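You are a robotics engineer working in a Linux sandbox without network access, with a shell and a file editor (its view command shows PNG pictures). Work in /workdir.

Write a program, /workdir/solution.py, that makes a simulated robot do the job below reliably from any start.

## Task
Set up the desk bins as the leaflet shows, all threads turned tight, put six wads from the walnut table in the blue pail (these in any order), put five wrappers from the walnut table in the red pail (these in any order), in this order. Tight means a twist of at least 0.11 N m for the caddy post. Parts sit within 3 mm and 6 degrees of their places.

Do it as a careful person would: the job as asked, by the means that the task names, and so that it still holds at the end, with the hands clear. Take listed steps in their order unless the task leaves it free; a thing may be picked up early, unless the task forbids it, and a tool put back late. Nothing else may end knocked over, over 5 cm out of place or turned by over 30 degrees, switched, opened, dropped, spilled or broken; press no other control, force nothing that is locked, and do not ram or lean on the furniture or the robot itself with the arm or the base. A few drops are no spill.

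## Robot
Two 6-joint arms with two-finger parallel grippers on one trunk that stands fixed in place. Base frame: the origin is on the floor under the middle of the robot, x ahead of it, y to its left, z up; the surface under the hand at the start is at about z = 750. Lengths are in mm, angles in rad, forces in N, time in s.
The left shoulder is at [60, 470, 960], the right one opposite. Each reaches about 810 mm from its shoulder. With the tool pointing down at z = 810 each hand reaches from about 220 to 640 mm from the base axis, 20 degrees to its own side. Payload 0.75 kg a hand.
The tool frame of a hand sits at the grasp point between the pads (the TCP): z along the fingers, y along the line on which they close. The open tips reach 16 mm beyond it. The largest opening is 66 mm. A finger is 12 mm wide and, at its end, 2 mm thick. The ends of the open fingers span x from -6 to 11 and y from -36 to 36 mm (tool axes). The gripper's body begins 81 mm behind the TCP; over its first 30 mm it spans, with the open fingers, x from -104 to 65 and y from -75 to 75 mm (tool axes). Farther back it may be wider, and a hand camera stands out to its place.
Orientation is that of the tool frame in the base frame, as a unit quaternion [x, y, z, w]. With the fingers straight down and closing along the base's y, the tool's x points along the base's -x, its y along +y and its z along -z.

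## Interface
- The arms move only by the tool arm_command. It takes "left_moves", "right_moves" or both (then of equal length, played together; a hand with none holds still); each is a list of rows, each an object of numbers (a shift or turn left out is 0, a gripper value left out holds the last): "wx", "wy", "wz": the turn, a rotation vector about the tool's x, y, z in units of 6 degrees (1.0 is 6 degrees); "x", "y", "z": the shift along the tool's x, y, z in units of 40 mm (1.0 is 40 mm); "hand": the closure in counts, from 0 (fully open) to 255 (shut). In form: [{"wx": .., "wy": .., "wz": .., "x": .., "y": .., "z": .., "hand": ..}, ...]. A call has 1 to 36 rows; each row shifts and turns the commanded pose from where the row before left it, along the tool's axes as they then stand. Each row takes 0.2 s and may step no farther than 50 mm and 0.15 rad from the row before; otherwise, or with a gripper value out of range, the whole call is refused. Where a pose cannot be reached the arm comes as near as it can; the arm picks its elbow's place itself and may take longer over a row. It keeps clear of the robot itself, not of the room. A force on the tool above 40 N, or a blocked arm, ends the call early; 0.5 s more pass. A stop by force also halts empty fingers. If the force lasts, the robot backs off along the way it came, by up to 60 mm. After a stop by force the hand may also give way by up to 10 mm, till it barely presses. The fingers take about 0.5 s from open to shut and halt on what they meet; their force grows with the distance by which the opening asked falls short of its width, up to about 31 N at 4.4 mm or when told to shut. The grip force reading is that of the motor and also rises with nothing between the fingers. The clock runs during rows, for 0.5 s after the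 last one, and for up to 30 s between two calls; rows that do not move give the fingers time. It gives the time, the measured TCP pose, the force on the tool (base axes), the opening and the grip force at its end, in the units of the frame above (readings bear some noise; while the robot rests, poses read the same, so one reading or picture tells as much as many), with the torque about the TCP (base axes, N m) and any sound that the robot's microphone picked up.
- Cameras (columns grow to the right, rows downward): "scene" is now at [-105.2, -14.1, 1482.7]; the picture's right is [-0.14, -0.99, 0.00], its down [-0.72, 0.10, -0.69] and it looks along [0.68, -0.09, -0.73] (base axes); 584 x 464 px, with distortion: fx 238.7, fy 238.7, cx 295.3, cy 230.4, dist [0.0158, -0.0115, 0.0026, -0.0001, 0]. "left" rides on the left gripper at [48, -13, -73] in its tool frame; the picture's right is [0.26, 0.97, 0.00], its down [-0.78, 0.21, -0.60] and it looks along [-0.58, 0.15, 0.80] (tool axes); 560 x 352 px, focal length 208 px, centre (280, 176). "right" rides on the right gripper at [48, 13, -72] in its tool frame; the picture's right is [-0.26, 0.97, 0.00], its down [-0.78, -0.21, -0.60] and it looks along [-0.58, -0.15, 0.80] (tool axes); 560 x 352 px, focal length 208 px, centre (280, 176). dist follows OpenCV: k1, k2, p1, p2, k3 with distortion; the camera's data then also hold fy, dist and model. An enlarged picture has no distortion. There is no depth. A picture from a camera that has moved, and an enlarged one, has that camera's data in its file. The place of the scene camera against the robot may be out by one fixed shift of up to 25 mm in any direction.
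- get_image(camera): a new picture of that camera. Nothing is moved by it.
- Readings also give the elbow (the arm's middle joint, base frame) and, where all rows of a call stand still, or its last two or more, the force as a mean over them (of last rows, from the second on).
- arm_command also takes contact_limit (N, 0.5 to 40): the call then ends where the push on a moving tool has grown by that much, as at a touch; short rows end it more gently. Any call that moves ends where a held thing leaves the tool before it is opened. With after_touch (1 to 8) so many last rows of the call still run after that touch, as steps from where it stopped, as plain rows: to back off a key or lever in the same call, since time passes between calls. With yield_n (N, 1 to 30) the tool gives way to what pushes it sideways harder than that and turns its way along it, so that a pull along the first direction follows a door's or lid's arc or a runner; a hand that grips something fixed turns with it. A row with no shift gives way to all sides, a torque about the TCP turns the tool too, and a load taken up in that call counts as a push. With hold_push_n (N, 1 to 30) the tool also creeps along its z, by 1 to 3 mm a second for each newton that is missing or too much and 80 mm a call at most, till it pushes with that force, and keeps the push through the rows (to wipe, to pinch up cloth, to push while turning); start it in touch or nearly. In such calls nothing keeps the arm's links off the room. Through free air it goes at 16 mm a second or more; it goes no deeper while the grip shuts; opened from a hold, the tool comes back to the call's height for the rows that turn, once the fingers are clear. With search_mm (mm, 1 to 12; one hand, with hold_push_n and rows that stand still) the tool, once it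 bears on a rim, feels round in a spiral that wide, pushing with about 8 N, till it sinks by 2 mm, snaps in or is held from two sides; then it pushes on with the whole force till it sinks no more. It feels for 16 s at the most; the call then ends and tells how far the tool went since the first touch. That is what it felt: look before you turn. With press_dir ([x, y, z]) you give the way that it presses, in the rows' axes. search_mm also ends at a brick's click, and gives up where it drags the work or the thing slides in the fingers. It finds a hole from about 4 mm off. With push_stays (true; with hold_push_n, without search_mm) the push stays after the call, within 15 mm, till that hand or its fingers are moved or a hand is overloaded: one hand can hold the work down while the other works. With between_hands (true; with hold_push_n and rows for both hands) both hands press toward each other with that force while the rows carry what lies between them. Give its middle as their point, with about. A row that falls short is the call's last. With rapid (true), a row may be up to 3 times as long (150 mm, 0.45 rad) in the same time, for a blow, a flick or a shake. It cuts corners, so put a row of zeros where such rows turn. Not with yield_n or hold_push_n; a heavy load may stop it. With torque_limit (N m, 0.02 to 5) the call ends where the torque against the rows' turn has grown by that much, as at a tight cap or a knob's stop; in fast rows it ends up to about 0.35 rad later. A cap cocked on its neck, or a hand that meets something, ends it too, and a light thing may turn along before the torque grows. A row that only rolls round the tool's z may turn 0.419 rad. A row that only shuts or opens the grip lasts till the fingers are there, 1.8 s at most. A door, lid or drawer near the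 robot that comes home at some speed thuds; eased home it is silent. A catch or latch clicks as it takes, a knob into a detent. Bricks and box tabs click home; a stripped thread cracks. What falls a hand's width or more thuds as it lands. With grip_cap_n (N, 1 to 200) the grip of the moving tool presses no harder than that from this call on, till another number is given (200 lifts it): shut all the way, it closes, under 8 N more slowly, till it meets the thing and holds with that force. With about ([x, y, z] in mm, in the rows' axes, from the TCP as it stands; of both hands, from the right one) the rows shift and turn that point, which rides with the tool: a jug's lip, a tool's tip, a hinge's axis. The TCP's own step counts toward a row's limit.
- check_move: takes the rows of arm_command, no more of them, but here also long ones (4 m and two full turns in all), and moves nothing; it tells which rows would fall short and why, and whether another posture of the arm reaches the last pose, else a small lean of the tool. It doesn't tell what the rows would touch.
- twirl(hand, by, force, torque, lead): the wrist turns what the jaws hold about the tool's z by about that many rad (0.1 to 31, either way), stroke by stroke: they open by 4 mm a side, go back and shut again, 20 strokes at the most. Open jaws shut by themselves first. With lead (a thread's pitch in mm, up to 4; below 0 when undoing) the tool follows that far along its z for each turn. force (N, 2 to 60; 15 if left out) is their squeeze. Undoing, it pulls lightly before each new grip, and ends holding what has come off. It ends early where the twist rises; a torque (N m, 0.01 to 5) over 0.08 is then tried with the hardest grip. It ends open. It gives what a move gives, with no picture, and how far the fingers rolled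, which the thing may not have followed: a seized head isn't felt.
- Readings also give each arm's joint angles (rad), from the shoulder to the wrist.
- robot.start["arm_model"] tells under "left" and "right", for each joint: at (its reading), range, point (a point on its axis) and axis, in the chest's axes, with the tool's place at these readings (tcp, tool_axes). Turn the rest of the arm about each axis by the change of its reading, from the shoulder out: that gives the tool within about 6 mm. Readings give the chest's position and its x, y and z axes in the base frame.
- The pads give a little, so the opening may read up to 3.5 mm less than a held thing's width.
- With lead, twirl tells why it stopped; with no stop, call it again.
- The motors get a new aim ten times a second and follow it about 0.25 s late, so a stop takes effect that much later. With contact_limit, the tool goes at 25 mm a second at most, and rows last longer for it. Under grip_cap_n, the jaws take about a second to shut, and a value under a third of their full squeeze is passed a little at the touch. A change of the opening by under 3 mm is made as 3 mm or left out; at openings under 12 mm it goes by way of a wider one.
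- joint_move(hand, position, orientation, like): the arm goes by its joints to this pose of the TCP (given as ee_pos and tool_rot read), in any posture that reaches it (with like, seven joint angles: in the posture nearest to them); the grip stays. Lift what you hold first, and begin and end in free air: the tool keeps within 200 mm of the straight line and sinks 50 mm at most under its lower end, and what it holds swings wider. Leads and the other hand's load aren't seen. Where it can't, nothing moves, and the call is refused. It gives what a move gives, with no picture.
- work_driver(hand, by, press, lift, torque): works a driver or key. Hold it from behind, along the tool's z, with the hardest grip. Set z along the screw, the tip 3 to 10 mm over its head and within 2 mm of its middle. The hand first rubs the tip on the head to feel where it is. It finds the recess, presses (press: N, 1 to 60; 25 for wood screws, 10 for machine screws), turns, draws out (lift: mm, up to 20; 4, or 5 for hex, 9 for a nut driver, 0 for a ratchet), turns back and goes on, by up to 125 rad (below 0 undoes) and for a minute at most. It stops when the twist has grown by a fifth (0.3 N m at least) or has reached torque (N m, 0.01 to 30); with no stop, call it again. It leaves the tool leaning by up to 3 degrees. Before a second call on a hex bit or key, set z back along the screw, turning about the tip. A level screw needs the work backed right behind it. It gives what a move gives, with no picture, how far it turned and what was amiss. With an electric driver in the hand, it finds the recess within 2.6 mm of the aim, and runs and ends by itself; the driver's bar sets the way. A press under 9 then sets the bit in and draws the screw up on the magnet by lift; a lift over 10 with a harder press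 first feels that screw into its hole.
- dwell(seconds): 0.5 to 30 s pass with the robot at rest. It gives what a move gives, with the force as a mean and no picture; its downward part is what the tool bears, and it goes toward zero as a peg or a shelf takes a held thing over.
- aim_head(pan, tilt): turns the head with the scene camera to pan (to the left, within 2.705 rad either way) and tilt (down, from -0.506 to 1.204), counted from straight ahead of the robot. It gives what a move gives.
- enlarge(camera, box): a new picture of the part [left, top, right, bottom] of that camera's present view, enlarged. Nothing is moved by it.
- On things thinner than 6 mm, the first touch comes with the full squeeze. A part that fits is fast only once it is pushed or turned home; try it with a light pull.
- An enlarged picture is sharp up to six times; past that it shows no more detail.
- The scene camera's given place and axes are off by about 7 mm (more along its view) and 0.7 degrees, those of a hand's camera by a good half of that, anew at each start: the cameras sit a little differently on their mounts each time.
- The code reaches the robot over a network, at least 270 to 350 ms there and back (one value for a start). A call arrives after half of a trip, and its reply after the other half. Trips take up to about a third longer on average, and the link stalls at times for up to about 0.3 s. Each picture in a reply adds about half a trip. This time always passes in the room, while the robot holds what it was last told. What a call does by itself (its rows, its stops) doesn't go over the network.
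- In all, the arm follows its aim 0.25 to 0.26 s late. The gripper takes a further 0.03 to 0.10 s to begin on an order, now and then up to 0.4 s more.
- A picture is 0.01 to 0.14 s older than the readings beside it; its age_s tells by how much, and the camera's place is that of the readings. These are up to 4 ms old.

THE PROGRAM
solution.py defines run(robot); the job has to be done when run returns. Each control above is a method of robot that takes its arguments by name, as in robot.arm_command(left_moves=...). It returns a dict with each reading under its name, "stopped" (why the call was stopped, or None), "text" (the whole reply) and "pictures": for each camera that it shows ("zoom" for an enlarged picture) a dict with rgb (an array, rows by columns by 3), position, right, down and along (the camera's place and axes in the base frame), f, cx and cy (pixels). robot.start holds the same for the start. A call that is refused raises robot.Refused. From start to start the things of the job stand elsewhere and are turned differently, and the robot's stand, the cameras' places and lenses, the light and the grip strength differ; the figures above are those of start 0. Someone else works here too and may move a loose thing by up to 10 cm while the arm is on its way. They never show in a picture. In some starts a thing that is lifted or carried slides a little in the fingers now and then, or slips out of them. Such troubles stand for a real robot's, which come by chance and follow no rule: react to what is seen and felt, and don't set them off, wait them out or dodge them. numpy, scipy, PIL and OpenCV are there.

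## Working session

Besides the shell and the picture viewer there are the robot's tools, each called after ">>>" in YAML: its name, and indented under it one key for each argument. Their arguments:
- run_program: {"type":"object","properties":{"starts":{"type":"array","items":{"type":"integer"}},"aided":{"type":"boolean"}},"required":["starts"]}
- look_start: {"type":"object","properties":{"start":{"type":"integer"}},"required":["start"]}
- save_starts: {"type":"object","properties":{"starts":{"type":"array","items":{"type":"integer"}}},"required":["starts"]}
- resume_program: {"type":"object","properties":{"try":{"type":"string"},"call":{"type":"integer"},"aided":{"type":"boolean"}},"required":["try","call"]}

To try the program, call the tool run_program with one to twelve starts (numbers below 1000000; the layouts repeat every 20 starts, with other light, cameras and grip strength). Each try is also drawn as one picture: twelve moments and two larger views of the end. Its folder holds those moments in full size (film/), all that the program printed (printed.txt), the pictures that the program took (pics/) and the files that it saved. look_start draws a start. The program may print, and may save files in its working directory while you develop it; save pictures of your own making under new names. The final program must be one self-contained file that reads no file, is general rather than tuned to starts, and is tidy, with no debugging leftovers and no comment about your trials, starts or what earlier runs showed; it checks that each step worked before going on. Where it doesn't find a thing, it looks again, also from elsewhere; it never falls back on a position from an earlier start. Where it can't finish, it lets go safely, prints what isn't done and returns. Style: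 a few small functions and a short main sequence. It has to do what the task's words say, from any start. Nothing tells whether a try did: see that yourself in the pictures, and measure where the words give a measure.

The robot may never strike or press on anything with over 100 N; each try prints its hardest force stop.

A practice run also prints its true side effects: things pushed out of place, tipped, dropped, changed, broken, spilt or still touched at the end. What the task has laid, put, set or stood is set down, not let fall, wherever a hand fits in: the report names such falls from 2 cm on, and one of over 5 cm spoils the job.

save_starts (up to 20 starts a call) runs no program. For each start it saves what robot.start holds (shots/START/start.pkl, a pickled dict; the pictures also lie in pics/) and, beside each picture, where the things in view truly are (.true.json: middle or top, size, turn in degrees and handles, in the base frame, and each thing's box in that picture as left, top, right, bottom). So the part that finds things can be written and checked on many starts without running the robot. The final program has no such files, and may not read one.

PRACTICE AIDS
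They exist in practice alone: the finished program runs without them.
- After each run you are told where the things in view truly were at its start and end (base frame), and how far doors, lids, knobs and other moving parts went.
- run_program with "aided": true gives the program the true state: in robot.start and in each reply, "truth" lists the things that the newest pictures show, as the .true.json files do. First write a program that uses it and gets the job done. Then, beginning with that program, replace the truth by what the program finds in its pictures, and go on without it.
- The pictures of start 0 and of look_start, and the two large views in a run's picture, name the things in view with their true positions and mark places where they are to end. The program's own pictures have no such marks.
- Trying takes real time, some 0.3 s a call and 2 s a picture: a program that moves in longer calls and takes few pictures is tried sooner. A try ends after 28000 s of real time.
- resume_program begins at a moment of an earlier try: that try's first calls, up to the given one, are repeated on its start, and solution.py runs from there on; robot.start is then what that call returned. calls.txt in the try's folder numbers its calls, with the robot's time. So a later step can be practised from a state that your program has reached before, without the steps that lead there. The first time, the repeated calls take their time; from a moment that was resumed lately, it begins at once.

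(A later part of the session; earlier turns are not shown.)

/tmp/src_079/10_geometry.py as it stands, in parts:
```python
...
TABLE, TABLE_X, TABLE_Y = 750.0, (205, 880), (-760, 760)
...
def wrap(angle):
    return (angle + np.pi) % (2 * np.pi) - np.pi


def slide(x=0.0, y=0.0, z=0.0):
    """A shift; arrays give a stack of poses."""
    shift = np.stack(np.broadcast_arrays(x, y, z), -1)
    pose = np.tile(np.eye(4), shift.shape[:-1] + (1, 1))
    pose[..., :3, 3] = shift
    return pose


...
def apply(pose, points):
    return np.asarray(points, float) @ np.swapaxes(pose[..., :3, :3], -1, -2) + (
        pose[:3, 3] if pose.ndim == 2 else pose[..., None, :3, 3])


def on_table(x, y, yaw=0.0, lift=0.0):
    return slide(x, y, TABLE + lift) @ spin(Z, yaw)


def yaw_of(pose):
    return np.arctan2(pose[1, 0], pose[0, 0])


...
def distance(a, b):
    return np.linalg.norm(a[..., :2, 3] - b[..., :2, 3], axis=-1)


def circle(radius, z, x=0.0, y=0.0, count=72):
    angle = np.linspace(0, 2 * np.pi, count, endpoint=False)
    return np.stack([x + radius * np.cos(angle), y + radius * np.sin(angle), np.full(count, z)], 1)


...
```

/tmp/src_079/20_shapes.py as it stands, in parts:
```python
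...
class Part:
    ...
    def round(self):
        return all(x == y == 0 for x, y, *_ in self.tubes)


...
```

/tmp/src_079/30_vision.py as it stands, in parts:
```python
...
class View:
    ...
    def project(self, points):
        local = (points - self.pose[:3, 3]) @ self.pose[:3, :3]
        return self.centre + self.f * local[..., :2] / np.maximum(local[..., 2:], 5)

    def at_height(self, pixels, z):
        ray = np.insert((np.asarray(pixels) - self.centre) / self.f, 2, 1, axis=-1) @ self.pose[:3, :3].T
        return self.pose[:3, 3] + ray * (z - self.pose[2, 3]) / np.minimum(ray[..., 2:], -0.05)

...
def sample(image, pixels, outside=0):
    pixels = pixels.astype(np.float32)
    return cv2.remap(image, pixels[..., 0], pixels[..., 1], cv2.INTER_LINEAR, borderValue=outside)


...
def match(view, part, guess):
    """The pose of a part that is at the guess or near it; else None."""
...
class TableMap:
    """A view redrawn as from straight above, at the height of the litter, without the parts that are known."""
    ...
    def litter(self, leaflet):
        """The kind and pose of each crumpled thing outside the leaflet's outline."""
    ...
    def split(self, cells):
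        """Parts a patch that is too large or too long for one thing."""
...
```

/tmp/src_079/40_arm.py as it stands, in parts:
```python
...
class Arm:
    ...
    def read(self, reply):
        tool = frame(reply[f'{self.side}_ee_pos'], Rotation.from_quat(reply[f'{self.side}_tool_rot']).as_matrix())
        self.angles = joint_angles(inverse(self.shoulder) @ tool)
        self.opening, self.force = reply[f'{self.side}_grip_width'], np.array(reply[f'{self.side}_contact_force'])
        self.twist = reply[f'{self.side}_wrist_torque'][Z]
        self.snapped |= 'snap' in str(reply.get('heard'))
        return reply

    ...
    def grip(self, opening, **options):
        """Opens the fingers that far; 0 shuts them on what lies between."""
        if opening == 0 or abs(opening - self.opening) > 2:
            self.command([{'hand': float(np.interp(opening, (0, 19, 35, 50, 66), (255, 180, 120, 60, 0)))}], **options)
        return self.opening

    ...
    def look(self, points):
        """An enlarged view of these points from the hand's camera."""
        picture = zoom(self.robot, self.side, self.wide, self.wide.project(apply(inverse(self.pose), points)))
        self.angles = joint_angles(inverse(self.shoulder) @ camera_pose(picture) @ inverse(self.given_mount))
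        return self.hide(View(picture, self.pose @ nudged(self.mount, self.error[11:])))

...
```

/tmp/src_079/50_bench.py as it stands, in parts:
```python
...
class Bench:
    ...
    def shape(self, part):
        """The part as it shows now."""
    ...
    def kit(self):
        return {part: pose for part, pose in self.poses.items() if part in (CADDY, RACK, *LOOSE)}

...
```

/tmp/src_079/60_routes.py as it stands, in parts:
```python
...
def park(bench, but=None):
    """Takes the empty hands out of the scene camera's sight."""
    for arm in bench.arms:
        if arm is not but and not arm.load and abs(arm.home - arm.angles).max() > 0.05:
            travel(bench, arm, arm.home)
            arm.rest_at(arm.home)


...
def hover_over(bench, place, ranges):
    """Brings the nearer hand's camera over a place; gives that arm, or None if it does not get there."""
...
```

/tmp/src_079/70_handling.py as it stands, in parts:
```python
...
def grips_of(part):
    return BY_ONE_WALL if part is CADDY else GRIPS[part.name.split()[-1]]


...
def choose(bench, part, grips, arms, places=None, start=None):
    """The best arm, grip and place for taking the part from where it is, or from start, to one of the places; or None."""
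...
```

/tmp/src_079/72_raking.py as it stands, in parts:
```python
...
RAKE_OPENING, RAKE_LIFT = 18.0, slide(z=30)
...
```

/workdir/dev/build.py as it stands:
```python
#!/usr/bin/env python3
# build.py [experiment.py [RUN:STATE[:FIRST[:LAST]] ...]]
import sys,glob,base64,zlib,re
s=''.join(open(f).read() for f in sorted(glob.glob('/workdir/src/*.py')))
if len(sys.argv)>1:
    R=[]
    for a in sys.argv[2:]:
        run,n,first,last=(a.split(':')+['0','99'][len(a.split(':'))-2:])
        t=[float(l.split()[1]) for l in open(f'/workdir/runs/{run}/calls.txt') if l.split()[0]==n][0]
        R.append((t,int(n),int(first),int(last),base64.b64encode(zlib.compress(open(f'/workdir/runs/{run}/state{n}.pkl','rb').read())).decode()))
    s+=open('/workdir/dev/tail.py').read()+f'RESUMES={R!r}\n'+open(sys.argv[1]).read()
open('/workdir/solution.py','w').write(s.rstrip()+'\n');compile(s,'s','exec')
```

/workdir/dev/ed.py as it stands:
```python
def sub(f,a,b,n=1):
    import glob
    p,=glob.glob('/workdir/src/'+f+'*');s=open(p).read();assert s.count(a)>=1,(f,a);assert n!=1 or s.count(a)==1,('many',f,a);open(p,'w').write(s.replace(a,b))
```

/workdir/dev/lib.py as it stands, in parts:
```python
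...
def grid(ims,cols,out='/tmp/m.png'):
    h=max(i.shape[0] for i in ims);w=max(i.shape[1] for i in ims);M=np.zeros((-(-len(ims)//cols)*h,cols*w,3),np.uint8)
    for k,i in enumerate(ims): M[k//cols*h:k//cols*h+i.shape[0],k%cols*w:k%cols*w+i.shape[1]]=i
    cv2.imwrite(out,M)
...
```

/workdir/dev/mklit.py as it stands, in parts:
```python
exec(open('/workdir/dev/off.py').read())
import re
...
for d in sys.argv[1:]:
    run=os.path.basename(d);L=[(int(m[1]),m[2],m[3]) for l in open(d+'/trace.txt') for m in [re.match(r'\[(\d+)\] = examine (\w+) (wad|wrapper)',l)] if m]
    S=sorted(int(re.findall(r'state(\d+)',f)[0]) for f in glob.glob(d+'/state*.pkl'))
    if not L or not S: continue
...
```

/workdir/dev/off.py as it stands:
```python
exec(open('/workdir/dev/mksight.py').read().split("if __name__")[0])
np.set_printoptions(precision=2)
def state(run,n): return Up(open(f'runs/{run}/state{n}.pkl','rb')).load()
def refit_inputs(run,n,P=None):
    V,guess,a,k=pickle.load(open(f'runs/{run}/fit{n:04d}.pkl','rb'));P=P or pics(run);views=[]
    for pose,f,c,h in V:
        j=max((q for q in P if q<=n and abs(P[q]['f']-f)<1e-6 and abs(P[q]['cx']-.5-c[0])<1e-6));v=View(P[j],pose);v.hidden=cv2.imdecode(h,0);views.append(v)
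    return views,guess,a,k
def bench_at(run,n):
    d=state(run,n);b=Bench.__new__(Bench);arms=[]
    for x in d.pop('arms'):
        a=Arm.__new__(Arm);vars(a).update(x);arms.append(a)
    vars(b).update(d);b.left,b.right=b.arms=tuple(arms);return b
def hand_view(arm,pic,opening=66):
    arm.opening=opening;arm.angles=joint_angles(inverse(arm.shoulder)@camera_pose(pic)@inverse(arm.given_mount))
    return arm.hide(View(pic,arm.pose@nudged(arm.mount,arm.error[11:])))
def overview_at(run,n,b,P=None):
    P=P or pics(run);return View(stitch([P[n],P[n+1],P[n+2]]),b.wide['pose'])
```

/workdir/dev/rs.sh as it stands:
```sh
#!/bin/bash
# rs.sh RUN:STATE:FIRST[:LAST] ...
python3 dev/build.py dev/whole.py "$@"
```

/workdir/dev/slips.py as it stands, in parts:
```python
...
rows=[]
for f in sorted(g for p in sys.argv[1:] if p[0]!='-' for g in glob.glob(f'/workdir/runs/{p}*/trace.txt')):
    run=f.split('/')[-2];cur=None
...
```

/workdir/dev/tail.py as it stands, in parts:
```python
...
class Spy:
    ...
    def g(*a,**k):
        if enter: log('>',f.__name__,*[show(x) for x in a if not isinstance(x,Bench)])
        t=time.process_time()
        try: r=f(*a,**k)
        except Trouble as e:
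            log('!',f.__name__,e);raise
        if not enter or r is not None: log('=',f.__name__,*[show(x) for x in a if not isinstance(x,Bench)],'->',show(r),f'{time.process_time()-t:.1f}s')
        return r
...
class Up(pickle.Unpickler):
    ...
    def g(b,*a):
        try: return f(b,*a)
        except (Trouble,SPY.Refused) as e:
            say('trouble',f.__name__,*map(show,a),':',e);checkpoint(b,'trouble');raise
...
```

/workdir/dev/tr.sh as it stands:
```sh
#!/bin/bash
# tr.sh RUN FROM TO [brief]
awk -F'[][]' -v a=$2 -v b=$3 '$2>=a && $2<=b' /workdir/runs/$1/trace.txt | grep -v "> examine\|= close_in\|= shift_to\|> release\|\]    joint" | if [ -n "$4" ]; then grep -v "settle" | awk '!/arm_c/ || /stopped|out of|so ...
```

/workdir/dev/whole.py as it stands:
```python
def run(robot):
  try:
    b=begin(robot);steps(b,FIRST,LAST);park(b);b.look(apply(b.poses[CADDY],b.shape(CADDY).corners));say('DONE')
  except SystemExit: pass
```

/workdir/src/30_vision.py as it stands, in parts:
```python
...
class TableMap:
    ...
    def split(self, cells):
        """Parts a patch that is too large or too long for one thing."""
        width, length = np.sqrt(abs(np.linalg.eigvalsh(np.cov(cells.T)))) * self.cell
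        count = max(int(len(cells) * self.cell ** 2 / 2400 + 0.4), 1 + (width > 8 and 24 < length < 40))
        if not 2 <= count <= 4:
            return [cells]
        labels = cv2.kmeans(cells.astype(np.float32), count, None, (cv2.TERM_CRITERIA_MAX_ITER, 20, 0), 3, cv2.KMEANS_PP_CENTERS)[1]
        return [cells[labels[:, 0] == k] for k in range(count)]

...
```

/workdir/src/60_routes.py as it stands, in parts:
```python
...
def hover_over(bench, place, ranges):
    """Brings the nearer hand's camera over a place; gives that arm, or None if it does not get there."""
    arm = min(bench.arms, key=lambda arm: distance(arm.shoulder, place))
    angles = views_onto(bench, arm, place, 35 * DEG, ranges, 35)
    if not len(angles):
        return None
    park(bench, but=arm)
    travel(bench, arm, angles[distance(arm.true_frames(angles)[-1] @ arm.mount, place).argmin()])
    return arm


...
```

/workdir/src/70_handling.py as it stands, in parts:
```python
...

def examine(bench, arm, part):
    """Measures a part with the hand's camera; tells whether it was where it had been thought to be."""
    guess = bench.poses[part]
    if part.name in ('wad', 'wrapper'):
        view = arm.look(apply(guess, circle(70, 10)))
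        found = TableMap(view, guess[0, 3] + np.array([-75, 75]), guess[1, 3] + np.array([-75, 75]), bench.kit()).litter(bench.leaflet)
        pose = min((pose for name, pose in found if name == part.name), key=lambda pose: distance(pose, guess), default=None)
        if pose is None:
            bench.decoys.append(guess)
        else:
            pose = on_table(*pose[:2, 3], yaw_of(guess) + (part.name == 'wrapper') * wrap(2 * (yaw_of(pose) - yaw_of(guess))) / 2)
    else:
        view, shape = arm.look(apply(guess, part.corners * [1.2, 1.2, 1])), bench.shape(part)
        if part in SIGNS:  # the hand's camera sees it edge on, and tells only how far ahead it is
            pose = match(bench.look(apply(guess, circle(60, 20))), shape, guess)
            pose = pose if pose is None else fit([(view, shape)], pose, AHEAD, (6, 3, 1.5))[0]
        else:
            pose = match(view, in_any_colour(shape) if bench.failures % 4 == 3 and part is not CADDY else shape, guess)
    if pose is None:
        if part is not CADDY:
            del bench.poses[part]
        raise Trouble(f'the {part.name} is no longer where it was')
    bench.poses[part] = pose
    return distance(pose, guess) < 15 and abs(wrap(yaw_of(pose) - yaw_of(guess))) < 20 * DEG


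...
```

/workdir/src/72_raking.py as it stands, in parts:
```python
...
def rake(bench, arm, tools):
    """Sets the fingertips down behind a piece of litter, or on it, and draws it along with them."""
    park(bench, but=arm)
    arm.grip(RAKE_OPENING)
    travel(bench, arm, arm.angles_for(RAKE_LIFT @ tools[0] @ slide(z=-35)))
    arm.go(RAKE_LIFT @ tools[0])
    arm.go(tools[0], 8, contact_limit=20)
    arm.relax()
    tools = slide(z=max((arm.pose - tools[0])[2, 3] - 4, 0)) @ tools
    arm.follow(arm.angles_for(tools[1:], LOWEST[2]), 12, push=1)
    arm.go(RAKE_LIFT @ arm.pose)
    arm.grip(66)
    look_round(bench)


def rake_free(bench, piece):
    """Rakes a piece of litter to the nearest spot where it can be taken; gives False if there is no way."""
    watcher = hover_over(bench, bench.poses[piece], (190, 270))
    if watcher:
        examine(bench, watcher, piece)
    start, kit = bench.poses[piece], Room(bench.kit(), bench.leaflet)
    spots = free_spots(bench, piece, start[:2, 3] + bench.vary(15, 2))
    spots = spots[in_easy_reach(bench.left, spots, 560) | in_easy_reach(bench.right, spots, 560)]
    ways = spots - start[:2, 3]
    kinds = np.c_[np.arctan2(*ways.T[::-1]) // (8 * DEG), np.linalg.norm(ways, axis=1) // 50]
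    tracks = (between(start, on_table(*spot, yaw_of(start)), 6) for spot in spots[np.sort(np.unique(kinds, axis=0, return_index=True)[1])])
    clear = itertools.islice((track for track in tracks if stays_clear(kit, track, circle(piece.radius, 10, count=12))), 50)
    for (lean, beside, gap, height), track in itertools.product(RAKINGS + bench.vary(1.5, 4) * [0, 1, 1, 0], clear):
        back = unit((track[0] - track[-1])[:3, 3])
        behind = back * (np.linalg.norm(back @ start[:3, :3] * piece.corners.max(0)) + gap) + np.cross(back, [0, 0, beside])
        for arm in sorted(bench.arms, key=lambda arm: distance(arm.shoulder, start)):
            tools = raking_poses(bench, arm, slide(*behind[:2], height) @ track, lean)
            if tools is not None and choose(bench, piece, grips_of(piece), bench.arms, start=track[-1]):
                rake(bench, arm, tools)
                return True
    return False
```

View /tmp/m.png

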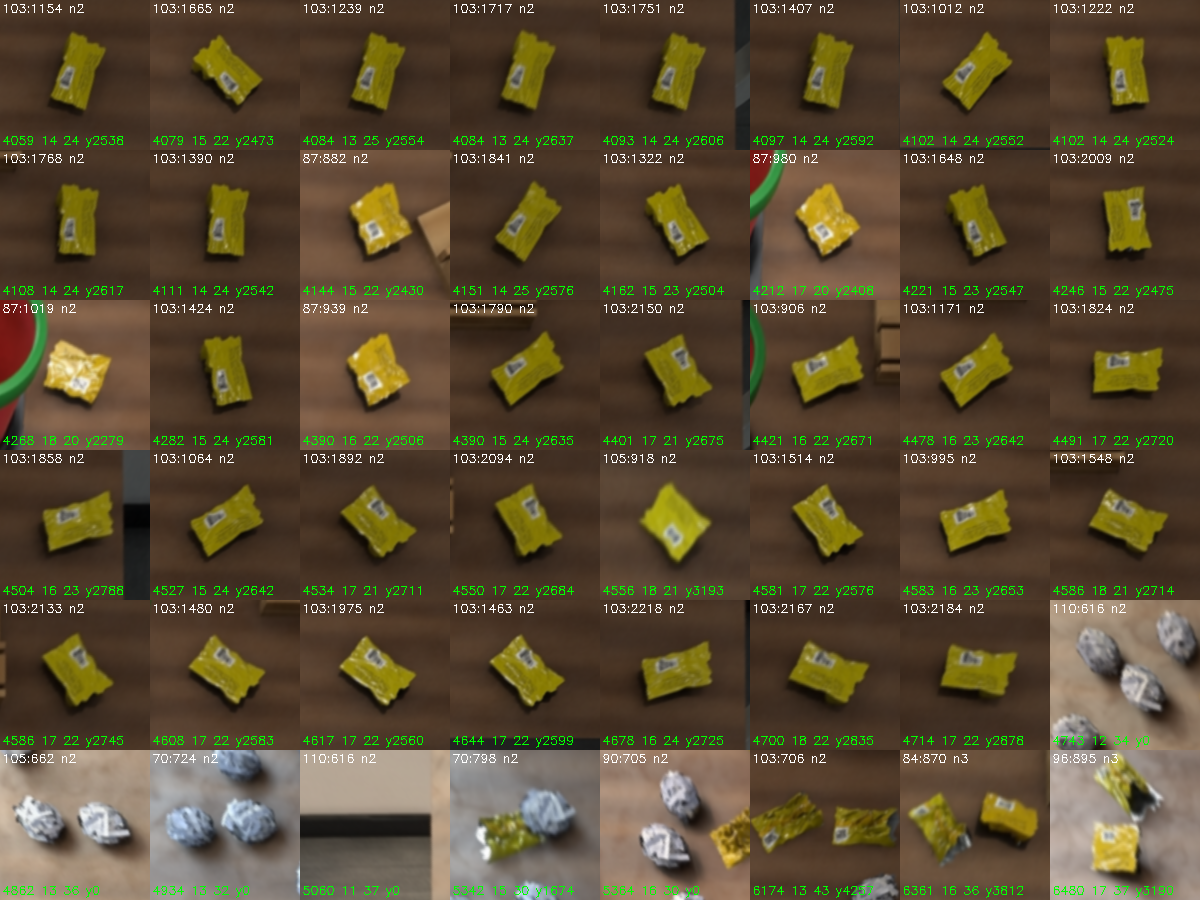

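```bash
cd /workdir && cat > /tmp/sp3.py <<'EOF'
exec(open('/workdir/dev/off.py').read())
import re
D=pickle.load(open('/tmp/sp.pkl','rb'))
sel=[d for d in D if 24.5<d[5]<33 and d[4]>8]
H=[]
_split=TableMap.split
for d in sorted(glob.glob('runs/079_start*')+glob.glob('runs/072_start*')):
    if not os.path.isdir(d): continue
    run=os.path.basename(d);L=[(int(m[1]),m[2],m[3]) for l in open(d+'/trace.txt') for m in [re.match(r'\[(\d+)\] = examine (\w+) (wad|wrapper)',l)] if m][:16]
    S=sorted(int(re.findall(r'state(\d+)',f)[0]) for f in glob.glob(d+'/state*.pkl'))
    calls=[int(l.split()[0]) for l in open(d+'/calls.txt') if 'enlarge' in l]
    F=sorted(glob.glob(f'{d}/pics/*_zoom.png'),key=lambda f:int(os.path.basename(f).split('_')[0]))
    M=dict(zip(calls[len(calls)-len(F):],F))
    for c,side,name in L:
        b=bench_at(run,max([s for s in S if s<=c],default=S[0]))
        j=json.load(open(M[c][:-4]+'.json'));j['rgb']=cv2.imread(M[c])[:,:,::-1].copy()
        v=hand_view(getattr(b,side),j);g=v.at_height(np.array(v.rgb.shape[1::-1])/2,TABLE+10)
        m=TableMap(v,g[0]+np.array([-75,75]),g[1]+np.array([-75,75]),b.kit())
        def sp(self,cells):
            w,l=np.sqrt(abs(np.linalg.eigvalsh(np.cov(cells.T))))*self.cell
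            y=self.yellow[tuple(cells.T)];p=self.points[tuple(cells.T)].mean(0)
            if np.linalg.norm((p-g)[:2])<45:
                G=np.stack(np.meshgrid(p[0]-np.arange(-75,75.),p[1]-np.arange(-75,75.),[TABLE+12],indexing='ij'),-1)[:,:,0]
                H.append((run,c,p,len(cells)*self.cell**2,w,l,y.mean(),len(_split(self,cells)),np.clip(sample(v.rgb,v.project(G)),0,255).astype(np.uint8)[...,::-1]))
            return _split(self,cells)
        TableMap.split=sp
        list(m.litter(b.leaflet))
for nm,s in (('wrapper',[d for d in H if d[6]>.22]),('wad',[d for d in H if d[6]<=.22])):
    A=np.array([d[3:6] for d in s]);print(nm,len(s),np.percentile(A,[1,10,50,90,97,100],axis=0).T.round(0).tolist())
ims=[]
for d in sorted(sel,key=lambda d:d[5])[:24]+sorted([h for h in H if h[5]>21 or h[3]>3300],key=lambda d:d[5])[-24:]:
    im=np.ascontiguousarray(d[8]);cv2.putText(im,f'{d[0][9:]}:{d[1]} n{d[7]}',(2,12),0,.4,(255,255,255),1);cv2.putText(im,f'{d[3]:.0f} {d[4]:.0f} {d[5]:.0f} y{d[3]*d[6]:.0f}',(2,144),0,.4,(0,255,0),1);ims.append(im)
print(len(sel),len(ims));grid(ims,8)
EOF
python3 /tmp/sp3.py | cut -c1-400
```

```text
wrapper 156 [[1732.0, 2085.0, 2256.0, 2379.0, 2604.0, 3542.0], [9.0, 10.0, 11.0, 12.0, 12.0, 13.0], [14.0, 16.0, 18.0, 18.0, 19.0, 31.0]]
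wad 228 [[1319.0, 1575.0, 1732.0, 2039.0, 2456.0, 3807.0], [8.0, 10.0, 10.0, 11.0, 12.0, 13.0], [12.0, 12.0, 13.0, 15.0, 17.0, 31.0]]
5 9
```

View /tmp/m.png

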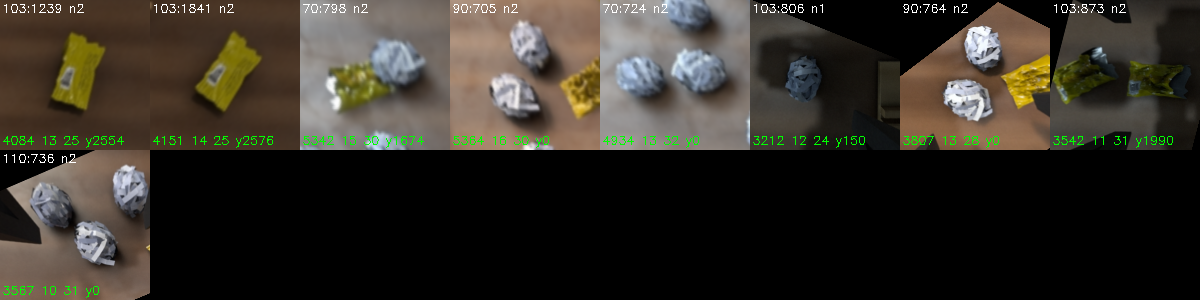

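```bash
cd /workdir && cat src/75_caddy.py; grep -n "rake\|force\|stopped" runs/079_start103/trace.txt | grep -i "stopped\|TROUBLE" | cut -c1-200 | head -12
```

```text
# ---------------------------------------------------------------- bringing the caddy within reach of both arms

WORK_X, WORK_YAW, TURNING_X = 346.0, -90 * DEG, 400.0
BY_BOTH_WELLS = Grips(from_above(slide(0, WELL_Y, 28) @ spin(Z, np.pi / 2), LEANS[2:-2]), 66, (50, 60))
BY_ONE_WALL = Grips(resting(from_above(slide([[-WELL_X], [WELL_X]], WELL_Y) @ all_round(54.5, 0)) @ MID_PAD, 0, PLATE + 5), 26, (2.5, 10))
BY_ONE_WALL.drawbacks = np.linalg.norm(BY_ONE_WALL.poses[:, :2, 3], axis=1) / 40
FOOTPRINT = box_points((-150, 150), (-74, 74), (10, 25))


def workplace(bench):
    """The caddy's place: as far to the right of the middle as the right hand needs to stand upright over the post."""
    places = on_table(WORK_X, np.arange(0, -61, -5), WORK_YAW)
    elbow = bench.right.angles_for(places @ SEATS[POST] @ GRIPS['post'].upright().poses[0] @ slide(z=-HEADROOM))[:, 2]
    return places[np.argmax(np.minimum(elbow, 0.62))]


def turn_to_go(pose):
    return wrap(WORK_YAW - yaw_of(pose))


def caddy_lane(pose, goal):
    """The outline of the ground that the caddy will cross, and that the hands need beside it."""
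    areas = [apply(pose, FOOTPRINT * [1.1, 1, 1]), apply(goal, FOOTPRINT * [1.25, 1.2, 1])]
    if abs(turn_to_go(pose)) > 35 * DEG:
        areas.append(circle(180, 0, TURNING_X))
    return cv2.convexHull(np.vstack(areas)[:, :2].astype(np.float32))[:, 0]


def clear_lane(bench):
    """Moves the small things out of the caddy's way as far as it can, each to the side of the arm that will need it."""
    lane = caddy_lane(bench.poses[CADDY], workplace(bench))
    behind = bench.poses[CADDY][0, 3] + 40
    for _ in range(20):
        in_way = [part for part, pose in bench.poses.items() if part is not CADDY and part is not RACK and not part.sunk
                  and depth_in(lane, pose[None, :2, 3])[0] > -min(part.radius, 30) and pose[0, 3] < behind]
        if not (any(move_aside(bench, part, lane, wanted) for wanted in (True, False) for part in in_way)
                or any(rake_free(bench, part) for part in in_way if part not in LOOSE)):
            return


def move_aside(bench, part, lane, to_its_side):
    arm = bench.arm_for(part)
    spots = free_spots(bench, part, np.array([330, 330 * arm.sign]) if to_its_side else bench.poses[part][:2, 3], lane)
    return shift_to(bench, part, spots[in_easy_reach(arm, spots)] if to_its_side else spots, lambda place: True)


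def next_stages(pose, goal):
    """Where the caddy might go next and by which grips, the best first."""
    x, y, yaw, turn = pose[0, 3], pose[1, 3], yaw_of(pose), turn_to_go(pose)
    if abs(turn) < 35 * DEG:
        yield goal, BY_BOTH_WELLS
        if x < TURNING_X + 40:
            yield goal, BY_ONE_WALL
    else:
        for grips, share in itertools.product((BY_BOTH_WELLS, BY_ONE_WALL), (1, 0.5)):
            if x < TURNING_X + 40:
                yield on_table(TURNING_X, 0, yaw + share * np.clip(turn, -100 * DEG, 100 * DEG)), grips
        yield on_table(TURNING_X, 0, yaw), BY_BOTH_WELLS
    for grips, step, share in itertools.product((BY_BOTH_WELLS, BY_ONE_WALL), (130, 70), (1, 0.4)):
        if x > TURNING_X + 20:
            yield on_table(max(x - step, TURNING_X), y * share, yaw), grips
    yield on_table(x + 15, y + np.sign(y) * 40, yaw), BY_ONE_WALL


def drag_once(bench):
    """Takes the caddy a stage on; litter that could not be cleared is pushed along if there is no way past it."""
    for passed_over in ((CADDY,), (CADDY, *bench.litter('wad', 'wrapper'))):
        others = bench.room(dict.fromkeys(passed_over))
        for goal, grips in next_stages(bench.poses[CADDY], workplace(bench)):
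            if stays_clear(others, between(bench.poses[CADDY], goal), FOOTPRINT) and lead_to(bench, CADDY, grips, goal):
                return bench.place_caddy(bench.poses[CADDY])
    raise Trouble('there is no way to draw the caddy nearer')


def fetch_caddy(bench, slack):
    for _ in range(8):
        look_round(bench)
        if (abs(change_between(bench.poses[CADDY], workplace(bench))) < slack * np.array([7, 12, 1, 1, 1, 5 * DEG])).all():
            return
        clear_lane(bench)
        drag_once(bench)
    raise Trouble('the caddy does not come to its place')


180:[131]    arm_c l n=5 {'contact_limit': 10} p=[418.4  83.9 767.2] F=[-0.2 -0.6  2.3] w=65.8 T=0.03 t=232.2 stopped in row 5 (left hand): the force on the tool changed by as much as was asked; the c
375:[268]    arm_c r n=20 {'torque_limit': 0.06} p=[364.7   0.5 863.6] F=[-0.5 -1.   0.9] w=19.5 T=-0.04 t=488.6 stopped in row 7 (right hand): the torque grew by the amount asked; the commanded pose 
402:[292]    arm_c r n=11 {'torque_limit': 0.06} p=[356.2   5.7 863.3] F=[-1.5 -1.2  0.7] w=19.2 T=-0.06 t=523.5 stopped in row 4 (right hand): the torque grew by the amount asked; the commanded pose 
457:[340]    arm_c r n=20 {'torque_limit': 0.06} p=[363.2   9.  862.6] F=[ 0.  -0.8  1.6] w=20.8 T=-0.14 t=626.4 stopped in row 14 (right hand): the torque grew by the amount asked; the commanded pose
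1309:[901]    arm_c r n=19  p=[ 421.5 -227.8  833.7] F=[1.5 0.8 1.1] w=0.0 T=-0.02 t=1554.4 stopped in row 7 (right hand): the held thing left the tool; the commanded pose is now the measured one
1334:[919]    arm_c l n=4  p=[348.1 409.8 784.7] F=[-0.4 -0.2  2.1] w=0.0 T=0.0 t=1585.0 stopped in row 4 (left hand): the held thing left the tool; the commanded pose is now the measured one
1478:[1025]    arm_c r n=9  p=[ 262.9 -335.2  766.6] F=[-0.2 -1.1  8.9] w=17.9 T=-0.04 t=1794.2 stopped in row 4 (right hand): the force on the tool passed its limit at 54 N (the readings are from aft
1497:[1042]    arm_c r n=8  p=[ 272.2 -331.6  766. ] F=[-1.5  0.5  8.2] w=18.7 T=0.03 t=1820.7 stopped in row 4 (right hand): the force on the tool passed its limit at 54 N (the readings are from afte
1554:[1093]    arm_c r n=8  p=[ 286.7 -336.2  766.7] F=[-0.6 -0.3  7.9] w=18.7 T=0.01 t=1911.8 stopped in row 4 (right hand): the force on the tool passed its limit at 55 N (the readings are from afte
1573:[1110]    arm_c r n=7  p=[ 314.6 -334.5  766.5] F=[-2.4 -1.   9.1] w=18.2 T=0.02 t=1941.1 stopped in row 5 (right hand): the force on the tool passed its limit at 47 N (the readings are from afte
1597:[1132]    arm_c r n=9  p=[ 307.3 -331.3  766.6] F=[-0.8 -2.2  8.7] w=17.4 T=0.01 t=1973.1 stopped in row 5 (right hand): the force on the tool passed its limit at 49 N (the readings are from afte
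1692:[1217]    arm_c r n=8  p=[ 313.9 -326.3  766.5] F=[-1.9 -0.9  9.4] w=17.9 T=0.05 t=2118.3 stopped in row 8 (right hand): the force on the tool passed its limit at 50 N (the readings are from afte
```

```bash
cd /workdir && W=150 dev/tr.sh 079_start103 1018 1027 | head -16; W=150 dev/tr.sh 079_start103 1037 1043 | head -10; W=150 dev/tr.sh 079_start103 1055 1061 | head -10;  W=150 dev/tr.sh 079_start103 1213 1218 | head -8
```

```text
[1018] = examine right wrapper -> False 0.0s
[1018] > rake right a(6, 4, 4)
[1019] arm_c r n=1 p=[ 279. -323.4 889.9] F=[ 1.2 -0.9 0.1] w=17.9 T=-0.03 t=1778.1
[1020] arm_c r n=36 p=[ 263.3 -334.3 837.9] F=[-1.5 -0.8 -0.3] w=17.9 T=0.02 t=1786.2
[1021] arm_c r n=4 p=[ 262.1 -334.9 834.6] F=[-0.3 -0.5 -0.2] w=17.9 T=0.04 t=1788.0
[1022] arm_c r n=3 p=[ 263.3 -336. 798.3] F=[1. 0.3 2.4] w=17.9 T=0.04 t=1789.5
[1023] arm_c r n=4 {'contact_limit': 20} p=[ 263.5 -335.4 768.6] F=[ 0.5 -0.1 2. ] w=17.9 T=0.06 t=1791.6
[1023] weigh [0.0, 0.0] -> [0.32, 0.64]
[1024] arm_c r n=1 p=[ 262.6 -336. 768.3] F=[ 1.1 -0.2 0.1] w=17.9 T=-0.02 t=1792.7
[1025] arm_c r n=9 p=[ 262.9 -335.2 766.6] F=[-0.2 -1.1 8.9] w=17.9 T=-0.04 t=1794.2 stopped in row 4 (right hand): the force on the tool passed its l
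[1026] arm_c r n=3 p=[ 262.5 -335.5 795.6] F=[-0.1 0.5 -3.5] w=17.9 T=-0.03 t=1795.7
[1027] arm_c r n=1 p=[ 262.9 -335. 796.5] F=[-0.1 0.1 -3. ] w=65.8 T=0.03 t=1797.2
[1037] arm_c r n=1 p=[ 320.6 -339.7 866. ] F=[0.9 0.1 1.5] w=19.0 T=-0.05 t=1811.8
[1038] arm_c r n=9 p=[ 273.4 -332.2 833.4] F=[ 2.8 2. -1.7] w=19.0 T=0.0 t=1814.5
[1039] arm_c r n=3 p=[ 270.3 -334. 799. ] F=[0.6 0.5 1.3] w=19.0 T=0.04 t=1816.0
[1040] arm_c r n=5 {'contact_limit': 20} p=[ 270.9 -333.6 768. ] F=[0.2 0.5 2.2] w=19.0 T=-0.04 t=1818.0
[1040] weigh [0.0, 0.0] -> [0.41, 0.08]
[1041] arm_c r n=1 p=[ 270.8 -333.7 767.6] F=[-1.2 -0.9 0.8] w=19.0 T=-0.02 t=1819.1
[1042] arm_c r n=8 p=[ 272.2 -331.6 766. ] F=[-1.5 0.5 8.2] w=18.7 T=0.03 t=1820.7 stopped in row 4 (right hand): the force on the tool passed its lim
[1043] arm_c r n=3 p=[ 272. -331.3 796.6] F=[ 0.1 -0.3 -3.4] w=19.0 T=0.0 t=1822.1
[1055] arm_c r n=11 p=[ 265.5 -285.6 834.4] F=[-2.4 -2.1 -0.1] w=18.7 T=-0.06 t=1841.8
[1056] arm_c r n=3 p=[ 266.1 -285.9 798.3] F=[1.5 0. 1.8] w=18.7 T=0.04 t=1843.3
[1057] arm_c r n=4 {'contact_limit': 20} p=[ 266.4 -285.4 768.3] F=[0.9 0.7 2.8] w=18.7 T=-0.01 t=1845.3
[1057] weigh [0.0, 0.0] -> [0.27, 0.38]
[1058] arm_c r n=1 p=[ 266.2 -285.6 768. ] F=[ 0.9 -0.6 0. ] w=18.7 T=-0.04 t=1846.4
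[1059] arm_c r n=9 p=[ 323.5 -354.6 766. ] F=[-2.6 -0.6 0.7] w=18.7 T=-0.07 t=1849.2
[1060] arm_c r n=3 p=[ 321.5 -355.4 794.3] F=[-0.7 -0.9 -2.8] w=18.7 T=0.01 t=1850.6
[1061] arm_c r n=1 p=[ 321.6 -354.3 794.8] F=[ 0.4 -0.2 -2.9] w=65.5 T=0.03 t=1852.1
[1213] arm_c r n=6 p=[ 309.3 -364.5 837.3] F=[1.8 0.4 0.9] w=18.7 T=0.02 t=2111.2
[1214] arm_c r n=3 p=[ 306.4 -366.5 798.3] F=[0.9 0.8 3.3] w=18.7 T=-0.01 t=2112.7
[1215] arm_c r n=4 {'contact_limit': 20} p=[ 307.2 -367.3 769.2] F=[ 1.2 -0.2 3.4] w=18.7 T=0.01 t=2114.7
[1215] weigh [0.0, 0.0] -> [0.39, 0.32]
[1216] arm_c r n=1 p=[ 307.1 -367.4 769. ] F=[-0.3 0.6 1.6] w=18.7 T=0.01 t=2115.8
[1217] arm_c r n=8 p=[ 313.9 -326.3 766.5] F=[-1.9 -0.9 9.4] w=17.9 T=0.05 t=2118.3 stopped in row 8 (right hand): the force on the tool passed its li
[1218] arm_c r n=3 p=[ 314.3 -325.9 795.5] F=[-0.3 -0.3 -3.3] w=15.6 T=0.01 t=2120.3
```

```bash
cd /workdir && python3 - <<'EOF'
exec(open('dev/ed.py').read())
sub('30','''        """Parts a patch that is too large or too long for one thing."""
        width, length = np.sqrt(abs(np.linalg.eigvalsh(np.cov(cells.T)))) * self.cell
        count = max(int(len(cells) * self.cell ** 2 / 2400 + 0.4), 1 + (width > 8 and 24 < length < 40))
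''','''        """Parts a patch that is too large or too long for one thing; the yellow wrappers are the larger things."""
        cell = self.cell / (1.15 if self.yellow[tuple(cells.T)].mean() > 0.4 else 1)
        width, length = np.sqrt(abs(np.linalg.eigvalsh(np.cov(cells.T)))) * cell
        count = max(int(len(cells) * cell ** 2 / 2400 + 0.4), 1 + (width > 8 and 24 < length < 40))
''')
sub('70','''        view = arm.look(apply(guess, circle(70, 10)))
        found = TableMap(view, guess[0, 3] + np.array([-75, 75]), guess[1, 3] + np.array([-75, 75]), bench.kit()).litter(bench.leaflet)
        pose = min((pose for name, pose in found if name == part.name), key=lambda pose: distance(pose, guess), default=None)
        if pose is None:
            bench.decoys.append(guess)
        else:
            pose = on_table(*pose[:2, 3], yaw_of(guess) + (part.name == 'wrapper') * wrap(2 * (yaw_of(pose) - yaw_of(guess))) / 2)
''','''        pose = measure_litter(bench, arm, part)
''')
sub('70','''def examine(bench, arm, part):''','''def measure_litter(bench, arm, piece):
    """The pose of a piece of litter by the hand's camera, or None; what was taken for a second piece at that spot is forgotten."""
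    guess, span = bench.poses[piece], np.array([-75, 75])
    table_map = TableMap(arm.look(apply(guess, circle(70, 10))), guess[0, 3] + span, guess[1, 3] + span, bench.kit())
    found = [pose for name, pose in table_map.litter(bench.leaflet) if name == piece.name]
    if not found:
        bench.decoys.append(guess)
        return None
    pose = min(found, key=lambda pose: distance(pose, guess))
    for other in bench.litter('wad', 'wrapper'):
        if other is not piece and distance(bench.poses[other], pose) < 30:
            del bench.poses[other]
    return on_table(*pose[:2, 3], yaw_of(guess) + (piece.name == 'wrapper') * wrap(2 * (yaw_of(pose) - yaw_of(guess))) / 2)


def examine(bench, arm, part):''')
sub('72','''    park(bench, but=arm)
    arm.grip(RAKE_OPENING)
''','''    if distance(arm.shoulder, tools[-1]) > distance(arm.shoulder, tools[0]) - 20:
        tools = slide(z=3.5) @ tools  # fingertips that are pushed over the table dig in
    park(bench, but=arm)
    arm.grip(RAKE_OPENING)
''')
sub('72','12, push=1)','12, push=1, contact_limit=25)')
sub('72','''    watcher = hover_over(bench, bench.poses[piece], (190, 270))
    if watcher:
        examine(bench, watcher, piece)
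''','''    if piece not in bench.poses:
        return False
    watcher = hover_over(bench, bench.poses[piece], (190, 270))
    if watcher and not examine(bench, watcher, piece) and choose(bench, piece, grips_of(piece), bench.arms):
        return True
''')
EOF
grep -n "for part in in_way\|for piece in" src/75_caddy.py src/85_litter.py src/80_steps.py | cut -c1-170
dev/rs.sh 079_start103:981:29 071_start87:0:0 2>&1 | tail -2; grep -n "checkpoint" runs/071_start87/trace.txt | tail -12 | cut -c1-120
```

```text
src/75_caddy.py:36:        if not (any(move_aside(bench, part, lane, wanted) for wanted in (True, False) for part in in_way)
src/75_caddy.py:37:                or any(rake_free(bench, part) for part in in_way if part not in LOOSE)):
src/85_litter.py:49:        for piece in sorted(bench.litter(name), key=lambda piece: distance(bench.poses[piece], arm.shoulder)):
src/85_litter.py:61:            or bench.failures % 3 < 2 and any(rake_free(bench, piece) for piece in bench.litter(name))
      ~~~~~~~~~~~~~~~~~~~~~~~~~~~~~~~~~~~~~~~~~~~~~~~~~~~~~~~~~~~~~~~~~~~~~~~~~~~~~~~~~~~~~~~~^^^
IndexError: list index out of range
1156:[819] checkpoint put wad 5 in the blue pail 819
1185:[838] checkpoint put wad 6 in the blue pail 838
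1195:[847] checkpoint check for stray wads 847
1224:[866] checkpoint put wrapper 1 in the red pail 866
1248:[879] checkpoint trouble 879
1279:[903] checkpoint put wrapper 2 in the red pail 903
1314:[925] checkpoint put wrapper 3 in the red pail 925
1361:[958] checkpoint trouble 958
1388:[977] checkpoint trouble 977
1428:[1007] checkpoint put wrapper 4 in the red pail 1007
1497:[1061] checkpoint put wrapper 5 in the red pail 1061
1507:[1070] checkpoint check for stray wrappers 1070
```

```bash
cd /workdir && dev/rs.sh 079_start103:981:29 2>&1 | tail -2
```

```text
(no output)
```

>>> resume_program:
  try: "079_start103"
  call: 981
  aided: true

```text
start 103: the program ran to its end; ended at 1777 s after 37 calls; force stops 0; side effects: none; picture: runs/080_start103/film.png
truly, at the start (base frame, mm): bin caddy middle [616.0, 103.0, 765.0], turned -85.0 degrees; blue pail middle [640.0, 370.0, 810.0], turned -84.0 degrees; blue sign middle [485.0, -315.0, 779.0], turned -90.0 degrees; red pail middle [687.0, -163.0, 810.0], turned -101.0 degrees; red sign middle [450.0, -315.0, 779.0], turned -90.0 degrees; caddy post middle [520.0, -315.0, 834.0], turned 90.0 degrees; carrying knob middle [576.0, 491.0, 767.0], turned -90.0 degrees; yellow pail ring middle [767.0, 570.0, 758.0], turned -134.0 degrees; green pail ring middle [687.0, -332.0, 758.0], turned -107.0 degrees; wad middle [535.0, 302.0, 763.0], turned -100.0 degrees; wad middle [294.0, 55.0, 763.0], turned 72.0 degrees; wad middle [569.0, -139.0, 763.0], turned -7.0 degrees; wad middle [387.0, 314.0, 762.0], turned 172.0 degrees; wad middle [435.0, 398.0, 761.0], turned -159.0 degrees; wad middle [274.0, -313.0, 762.0], turned -61.0 degrees; wrapper middle [448.0, 513.0, 760.0],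 turned -126.0 degrees
truly, at the end (base frame, mm): bin caddy middle [353.0, 10.0, 765.0], turned -91.0 degrees; blue pail middle [366.0, 90.0, 818.0], turned -89.0 degrees; blue sign middle [293.0, 90.0, 779.0], turned -91.0 degrees; red pail middle [366.0, -71.0, 818.0], turned -93.0 degrees; red sign middle [290.0, -69.0, 779.0], turned -91.0 degrees; caddy post middle [367.0, 10.0, 842.0], turned 10.0 degrees; carrying knob middle [367.0, 10.0, 923.0], turned -151.0 degrees; yellow pail ring middle [366.0, 90.0, 874.0], turned 135.0 degrees; green pail ring middle [366.0, -71.0, 874.0], turned -50.0 degrees; wad middle [370.0, 99.0, 775.0], turned -153.0 degrees; blue pail top [366.0, 90.0, 762.0], turned -89.0 degrees; wad middle [391.0, 113.0, 799.0], turned -36.0 degrees; wad middle [372.0, 56.0, 781.0], turned -133.0 degrees; wad middle [368.0, 81.0, 792.0], turned -174.0 degrees; wad middle [350.0, 118.0, 795.0], turned 162.0 degrees; wad middle [368.0, 101.0, 818.0], turned 93.0 degrees
[1018] DONE
```

```bash
cd /workdir && W=140 dev/tr.sh 080_start103 981 1020 b | head -30; grep -n "TROUBLE\|Trouble\|trouble" runs/079_start107/trace.txt runs/079_start101/trace.txt runs/079_start110/trace.txt | cut -c1-220
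```

```text
[987] fit caddy <[352.2 10.3 750. ] y-90.8 t0.0> d [ 0.1 0.1 0. 0. -0. -0. ] share 0.57 TRUE [353, 10, 765] y-91 t0
[988] fit caddy <[352.2 10.3 750. ] y-90.8 t0.0> d [-4.6 0.4 0. 0. -0. 0.8] share 0.57 TRUE [353, 10, 765] y-91 t0
[988] STEP put wrapper 5 in the red pail
[988] > close_in right wrapper . <[ 0. 0. 18.5] y0.0 t0.0>
[991] = examine right wrapper -> True 0.0s
[992] trim [0.0, 0.0] obs [0.81, 0.1]
[996] weigh [0.0, 0.0] -> [-0.15, 0.15]
[999] > put_in_pail right red pail
[999] > way_into right red pail 45.10
[999] = way_into right red pail 45.10 -> (a(18, 6),<[365.1 -69.9 882. ] y-142.3 t0.0>,.) 0.5s
[1002] fit caddy <[352.1 10.2 750. ] y-90.9 t0.0> d [-0.1 -0.1 0. 0. 0. -0.1] share 0.70 TRUE [353, 10, 765] y-91 t0
[1006] checkpoint put wrapper 5 in the red pail 1006
[1006] STEP check for stray wrappers
[1006] > seek wrapper red pail a(1, 4, 4)
[1012] fit caddy <[352.2 10.3 750. ] y-90.8 t0.0> d [ 0.1 0.1 0. 0. -0. 0. ] share 0.58 TRUE [353, 10, 765] y-91 t0
[1013] fit caddy <[352.2 10.3 750. ] y-90.8 t0.0> d [-5.3 0.4 0. 0. -0. 0.4] share 0.58 TRUE [353, 10, 765] y-91 t0
[1013] > look_down_on <[520. 0. 750.] y0.0 t0.0>
[1015] = seek wrapper red pail a(1, 4, 4) -> False 1.1s
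[1015] checkpoint check for stray wrappers 1015
[1018] ## DONE
runs/079_start107/trace.txt:1172:[809] ## trouble bin_strays wad blue pail : the right arm was stopped: out of reach
runs/079_start107/trace.txt:1173:[809] checkpoint trouble 809
runs/079_start107/trace.txt:1186:[821] ## trouble bin_strays wad blue pail : the wad is no longer where it was
runs/079_start107/trace.txt:1187:[821] checkpoint trouble 821
runs/079_start101/trace.txt:184:[131] ## trouble fetch_caddy 1 : the wrapper has slipped out of the fingers
runs/079_start101/trace.txt:185:[131] checkpoint trouble 131
runs/079_start101/trace.txt:224:[156] ## trouble fetch_caddy 1 : the wrapper has slipped out of the fingers
runs/079_start101/trace.txt:225:[156] checkpoint trouble 156
runs/079_start101/trace.txt:962:[635] ## trouble mount green ring . : the fingers met something on their way to the green ring
runs/079_start101/trace.txt:963:[635] checkpoint trouble 635
runs/079_start101/trace.txt:1262:[838] ## trouble bin_piece wad blue pail : the wad is no longer where it was
runs/079_start101/trace.txt:1263:[838] checkpoint trouble 838
runs/079_start110/trace.txt:892:[615] ## trouble mount blue sign . : the blue sign is not to be seen
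runs/079_start110/trace.txt:893:[615] checkpoint trouble 615
```

```bash
cd /workdir && W=330 dev/tr.sh 079_start107 803 821 | grep -v "fit " | head -24; echo; W=170 dev/tr.sh 079_start101 626 636 | head -20
```

```text
[808] > rake_free wad
[809] arm_c r n=16 p=[ 190.7 -526. 909.6] F=[ 2.9 -1.4 1. ] w=65.5 T=0.02 t=1361.8 right hand out of reach, approached as far as the arm can: row 16 (row 16: the arm would meet the robot's body; short by 7.0 mm and 0.087 rad)
[809] ! rake_free the right arm was stopped: out of reach
[809] ! seek the right arm was stopped: out of reach
[809] ## trouble bin_strays wad blue pail : the right arm was stopped: out of reach
[809] checkpoint trouble 809
[809] > recover
[810] arm_c r n=15 p=[ 276.8 -518. 1075.8] F=[-2.3 0.4 -1.8] w=65.5 T=-0.05 t=1365.6
[815] > seek wad blue pail a(1, 4, 4)
[819] > rake_free wad
[820] arm_c r n=6 p=[ 238.4 -492.2 857.4] F=[-0.2 0.1 1.3] w=65.5 T=-0.02 t=1374.3
[821] ! examine the wad is no longer where it was
[821] ! rake_free the wad is no longer where it was
[821] ! seek the wad is no longer where it was
[821] ## trouble bin_strays wad blue pail : the wad is no longer where it was
[821] checkpoint trouble 821
[821] > recover

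[626] arm_c l n=5 p=[359.4 84. 909.4] F=[-0.3 -0.4 -2.3] w=45.2 T=-0.02 t=1156.1
[626] checkpoint snap the yellow ring home 626
[626] STEP lay the green ring on
[626] > pick_for green ring . right a(12, 4, 4)
[626] > close_in right green ring . <[-28.8 -49.9 20.4] y150.0 t40.0>
[627] arm_c l n=14 p=[ 283.8 521.7 1079.8] F=[3.3 1.5 1.3] w=45.2 T=0.01 t=1159.9
[629] arm_c r n=1 p=[ 279.3 -520.3 1076.7] F=[-1.6 0.3 0. ] w=65.9 T=0.01 t=1162.4
[630] arm_c r n=13 p=[ 701.5 -576. 826.2] F=[-5.8 0.6 1.8] w=65.9 T=-0.06 t=1165.9
[631] fit green ring <[ 765.4 -548.1 750. ] y0.0 t0.0> d [-0.8 -0.8 -0. -0. 0. 0. ] share 0.60 TRUE [767, -543, 758] y145 t0
[631] = examine right green ring -> True 0.0s
[632] arm_c r n=1 p=[ 703.5 -576.8 827.1] F=[-5.1 -0.4 0.4] w=34.0 T=0.0 t=1168.0
[633] arm_c r n=4 p=[ 722.8 -587.7 792.7] F=[-7.5 1.2 2.1] w=34.0 T=0.1 t=1169.7
[633] settle [ 0.3 0.4 1.7 0.1 -0. 0. ] -> [ 0.3 0.4 1.7 0.1 -0. 0. ] 0
[633] trim [0.0, 0.0] obs [0.82, -0.04]
[634] arm_c r n=4 {'contact_limit': 10} p=[ 742.3 -595.6 779.6] F=[-8.6 0.4 5.9] w=33.8 T=0.05 t=1171.8
[635] arm_c r n=6 p=[ 701.8 -576.9 815.8] F=[ 8.4 -1.1 -2. ] w=34.0 T=-0.1 t=1173.9
[635] ! close_in the fingers met something on their way to the green ring
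[635] ! pick_for the fingers met something on their way to the green ring
[635] ## trouble mount green ring . : the fingers met something on their way to the green ring
[635] checkpoint trouble 635
```

```bash
cd /workdir && python3 dev/build.py dev/whole.py
```

```text
(no output)
```

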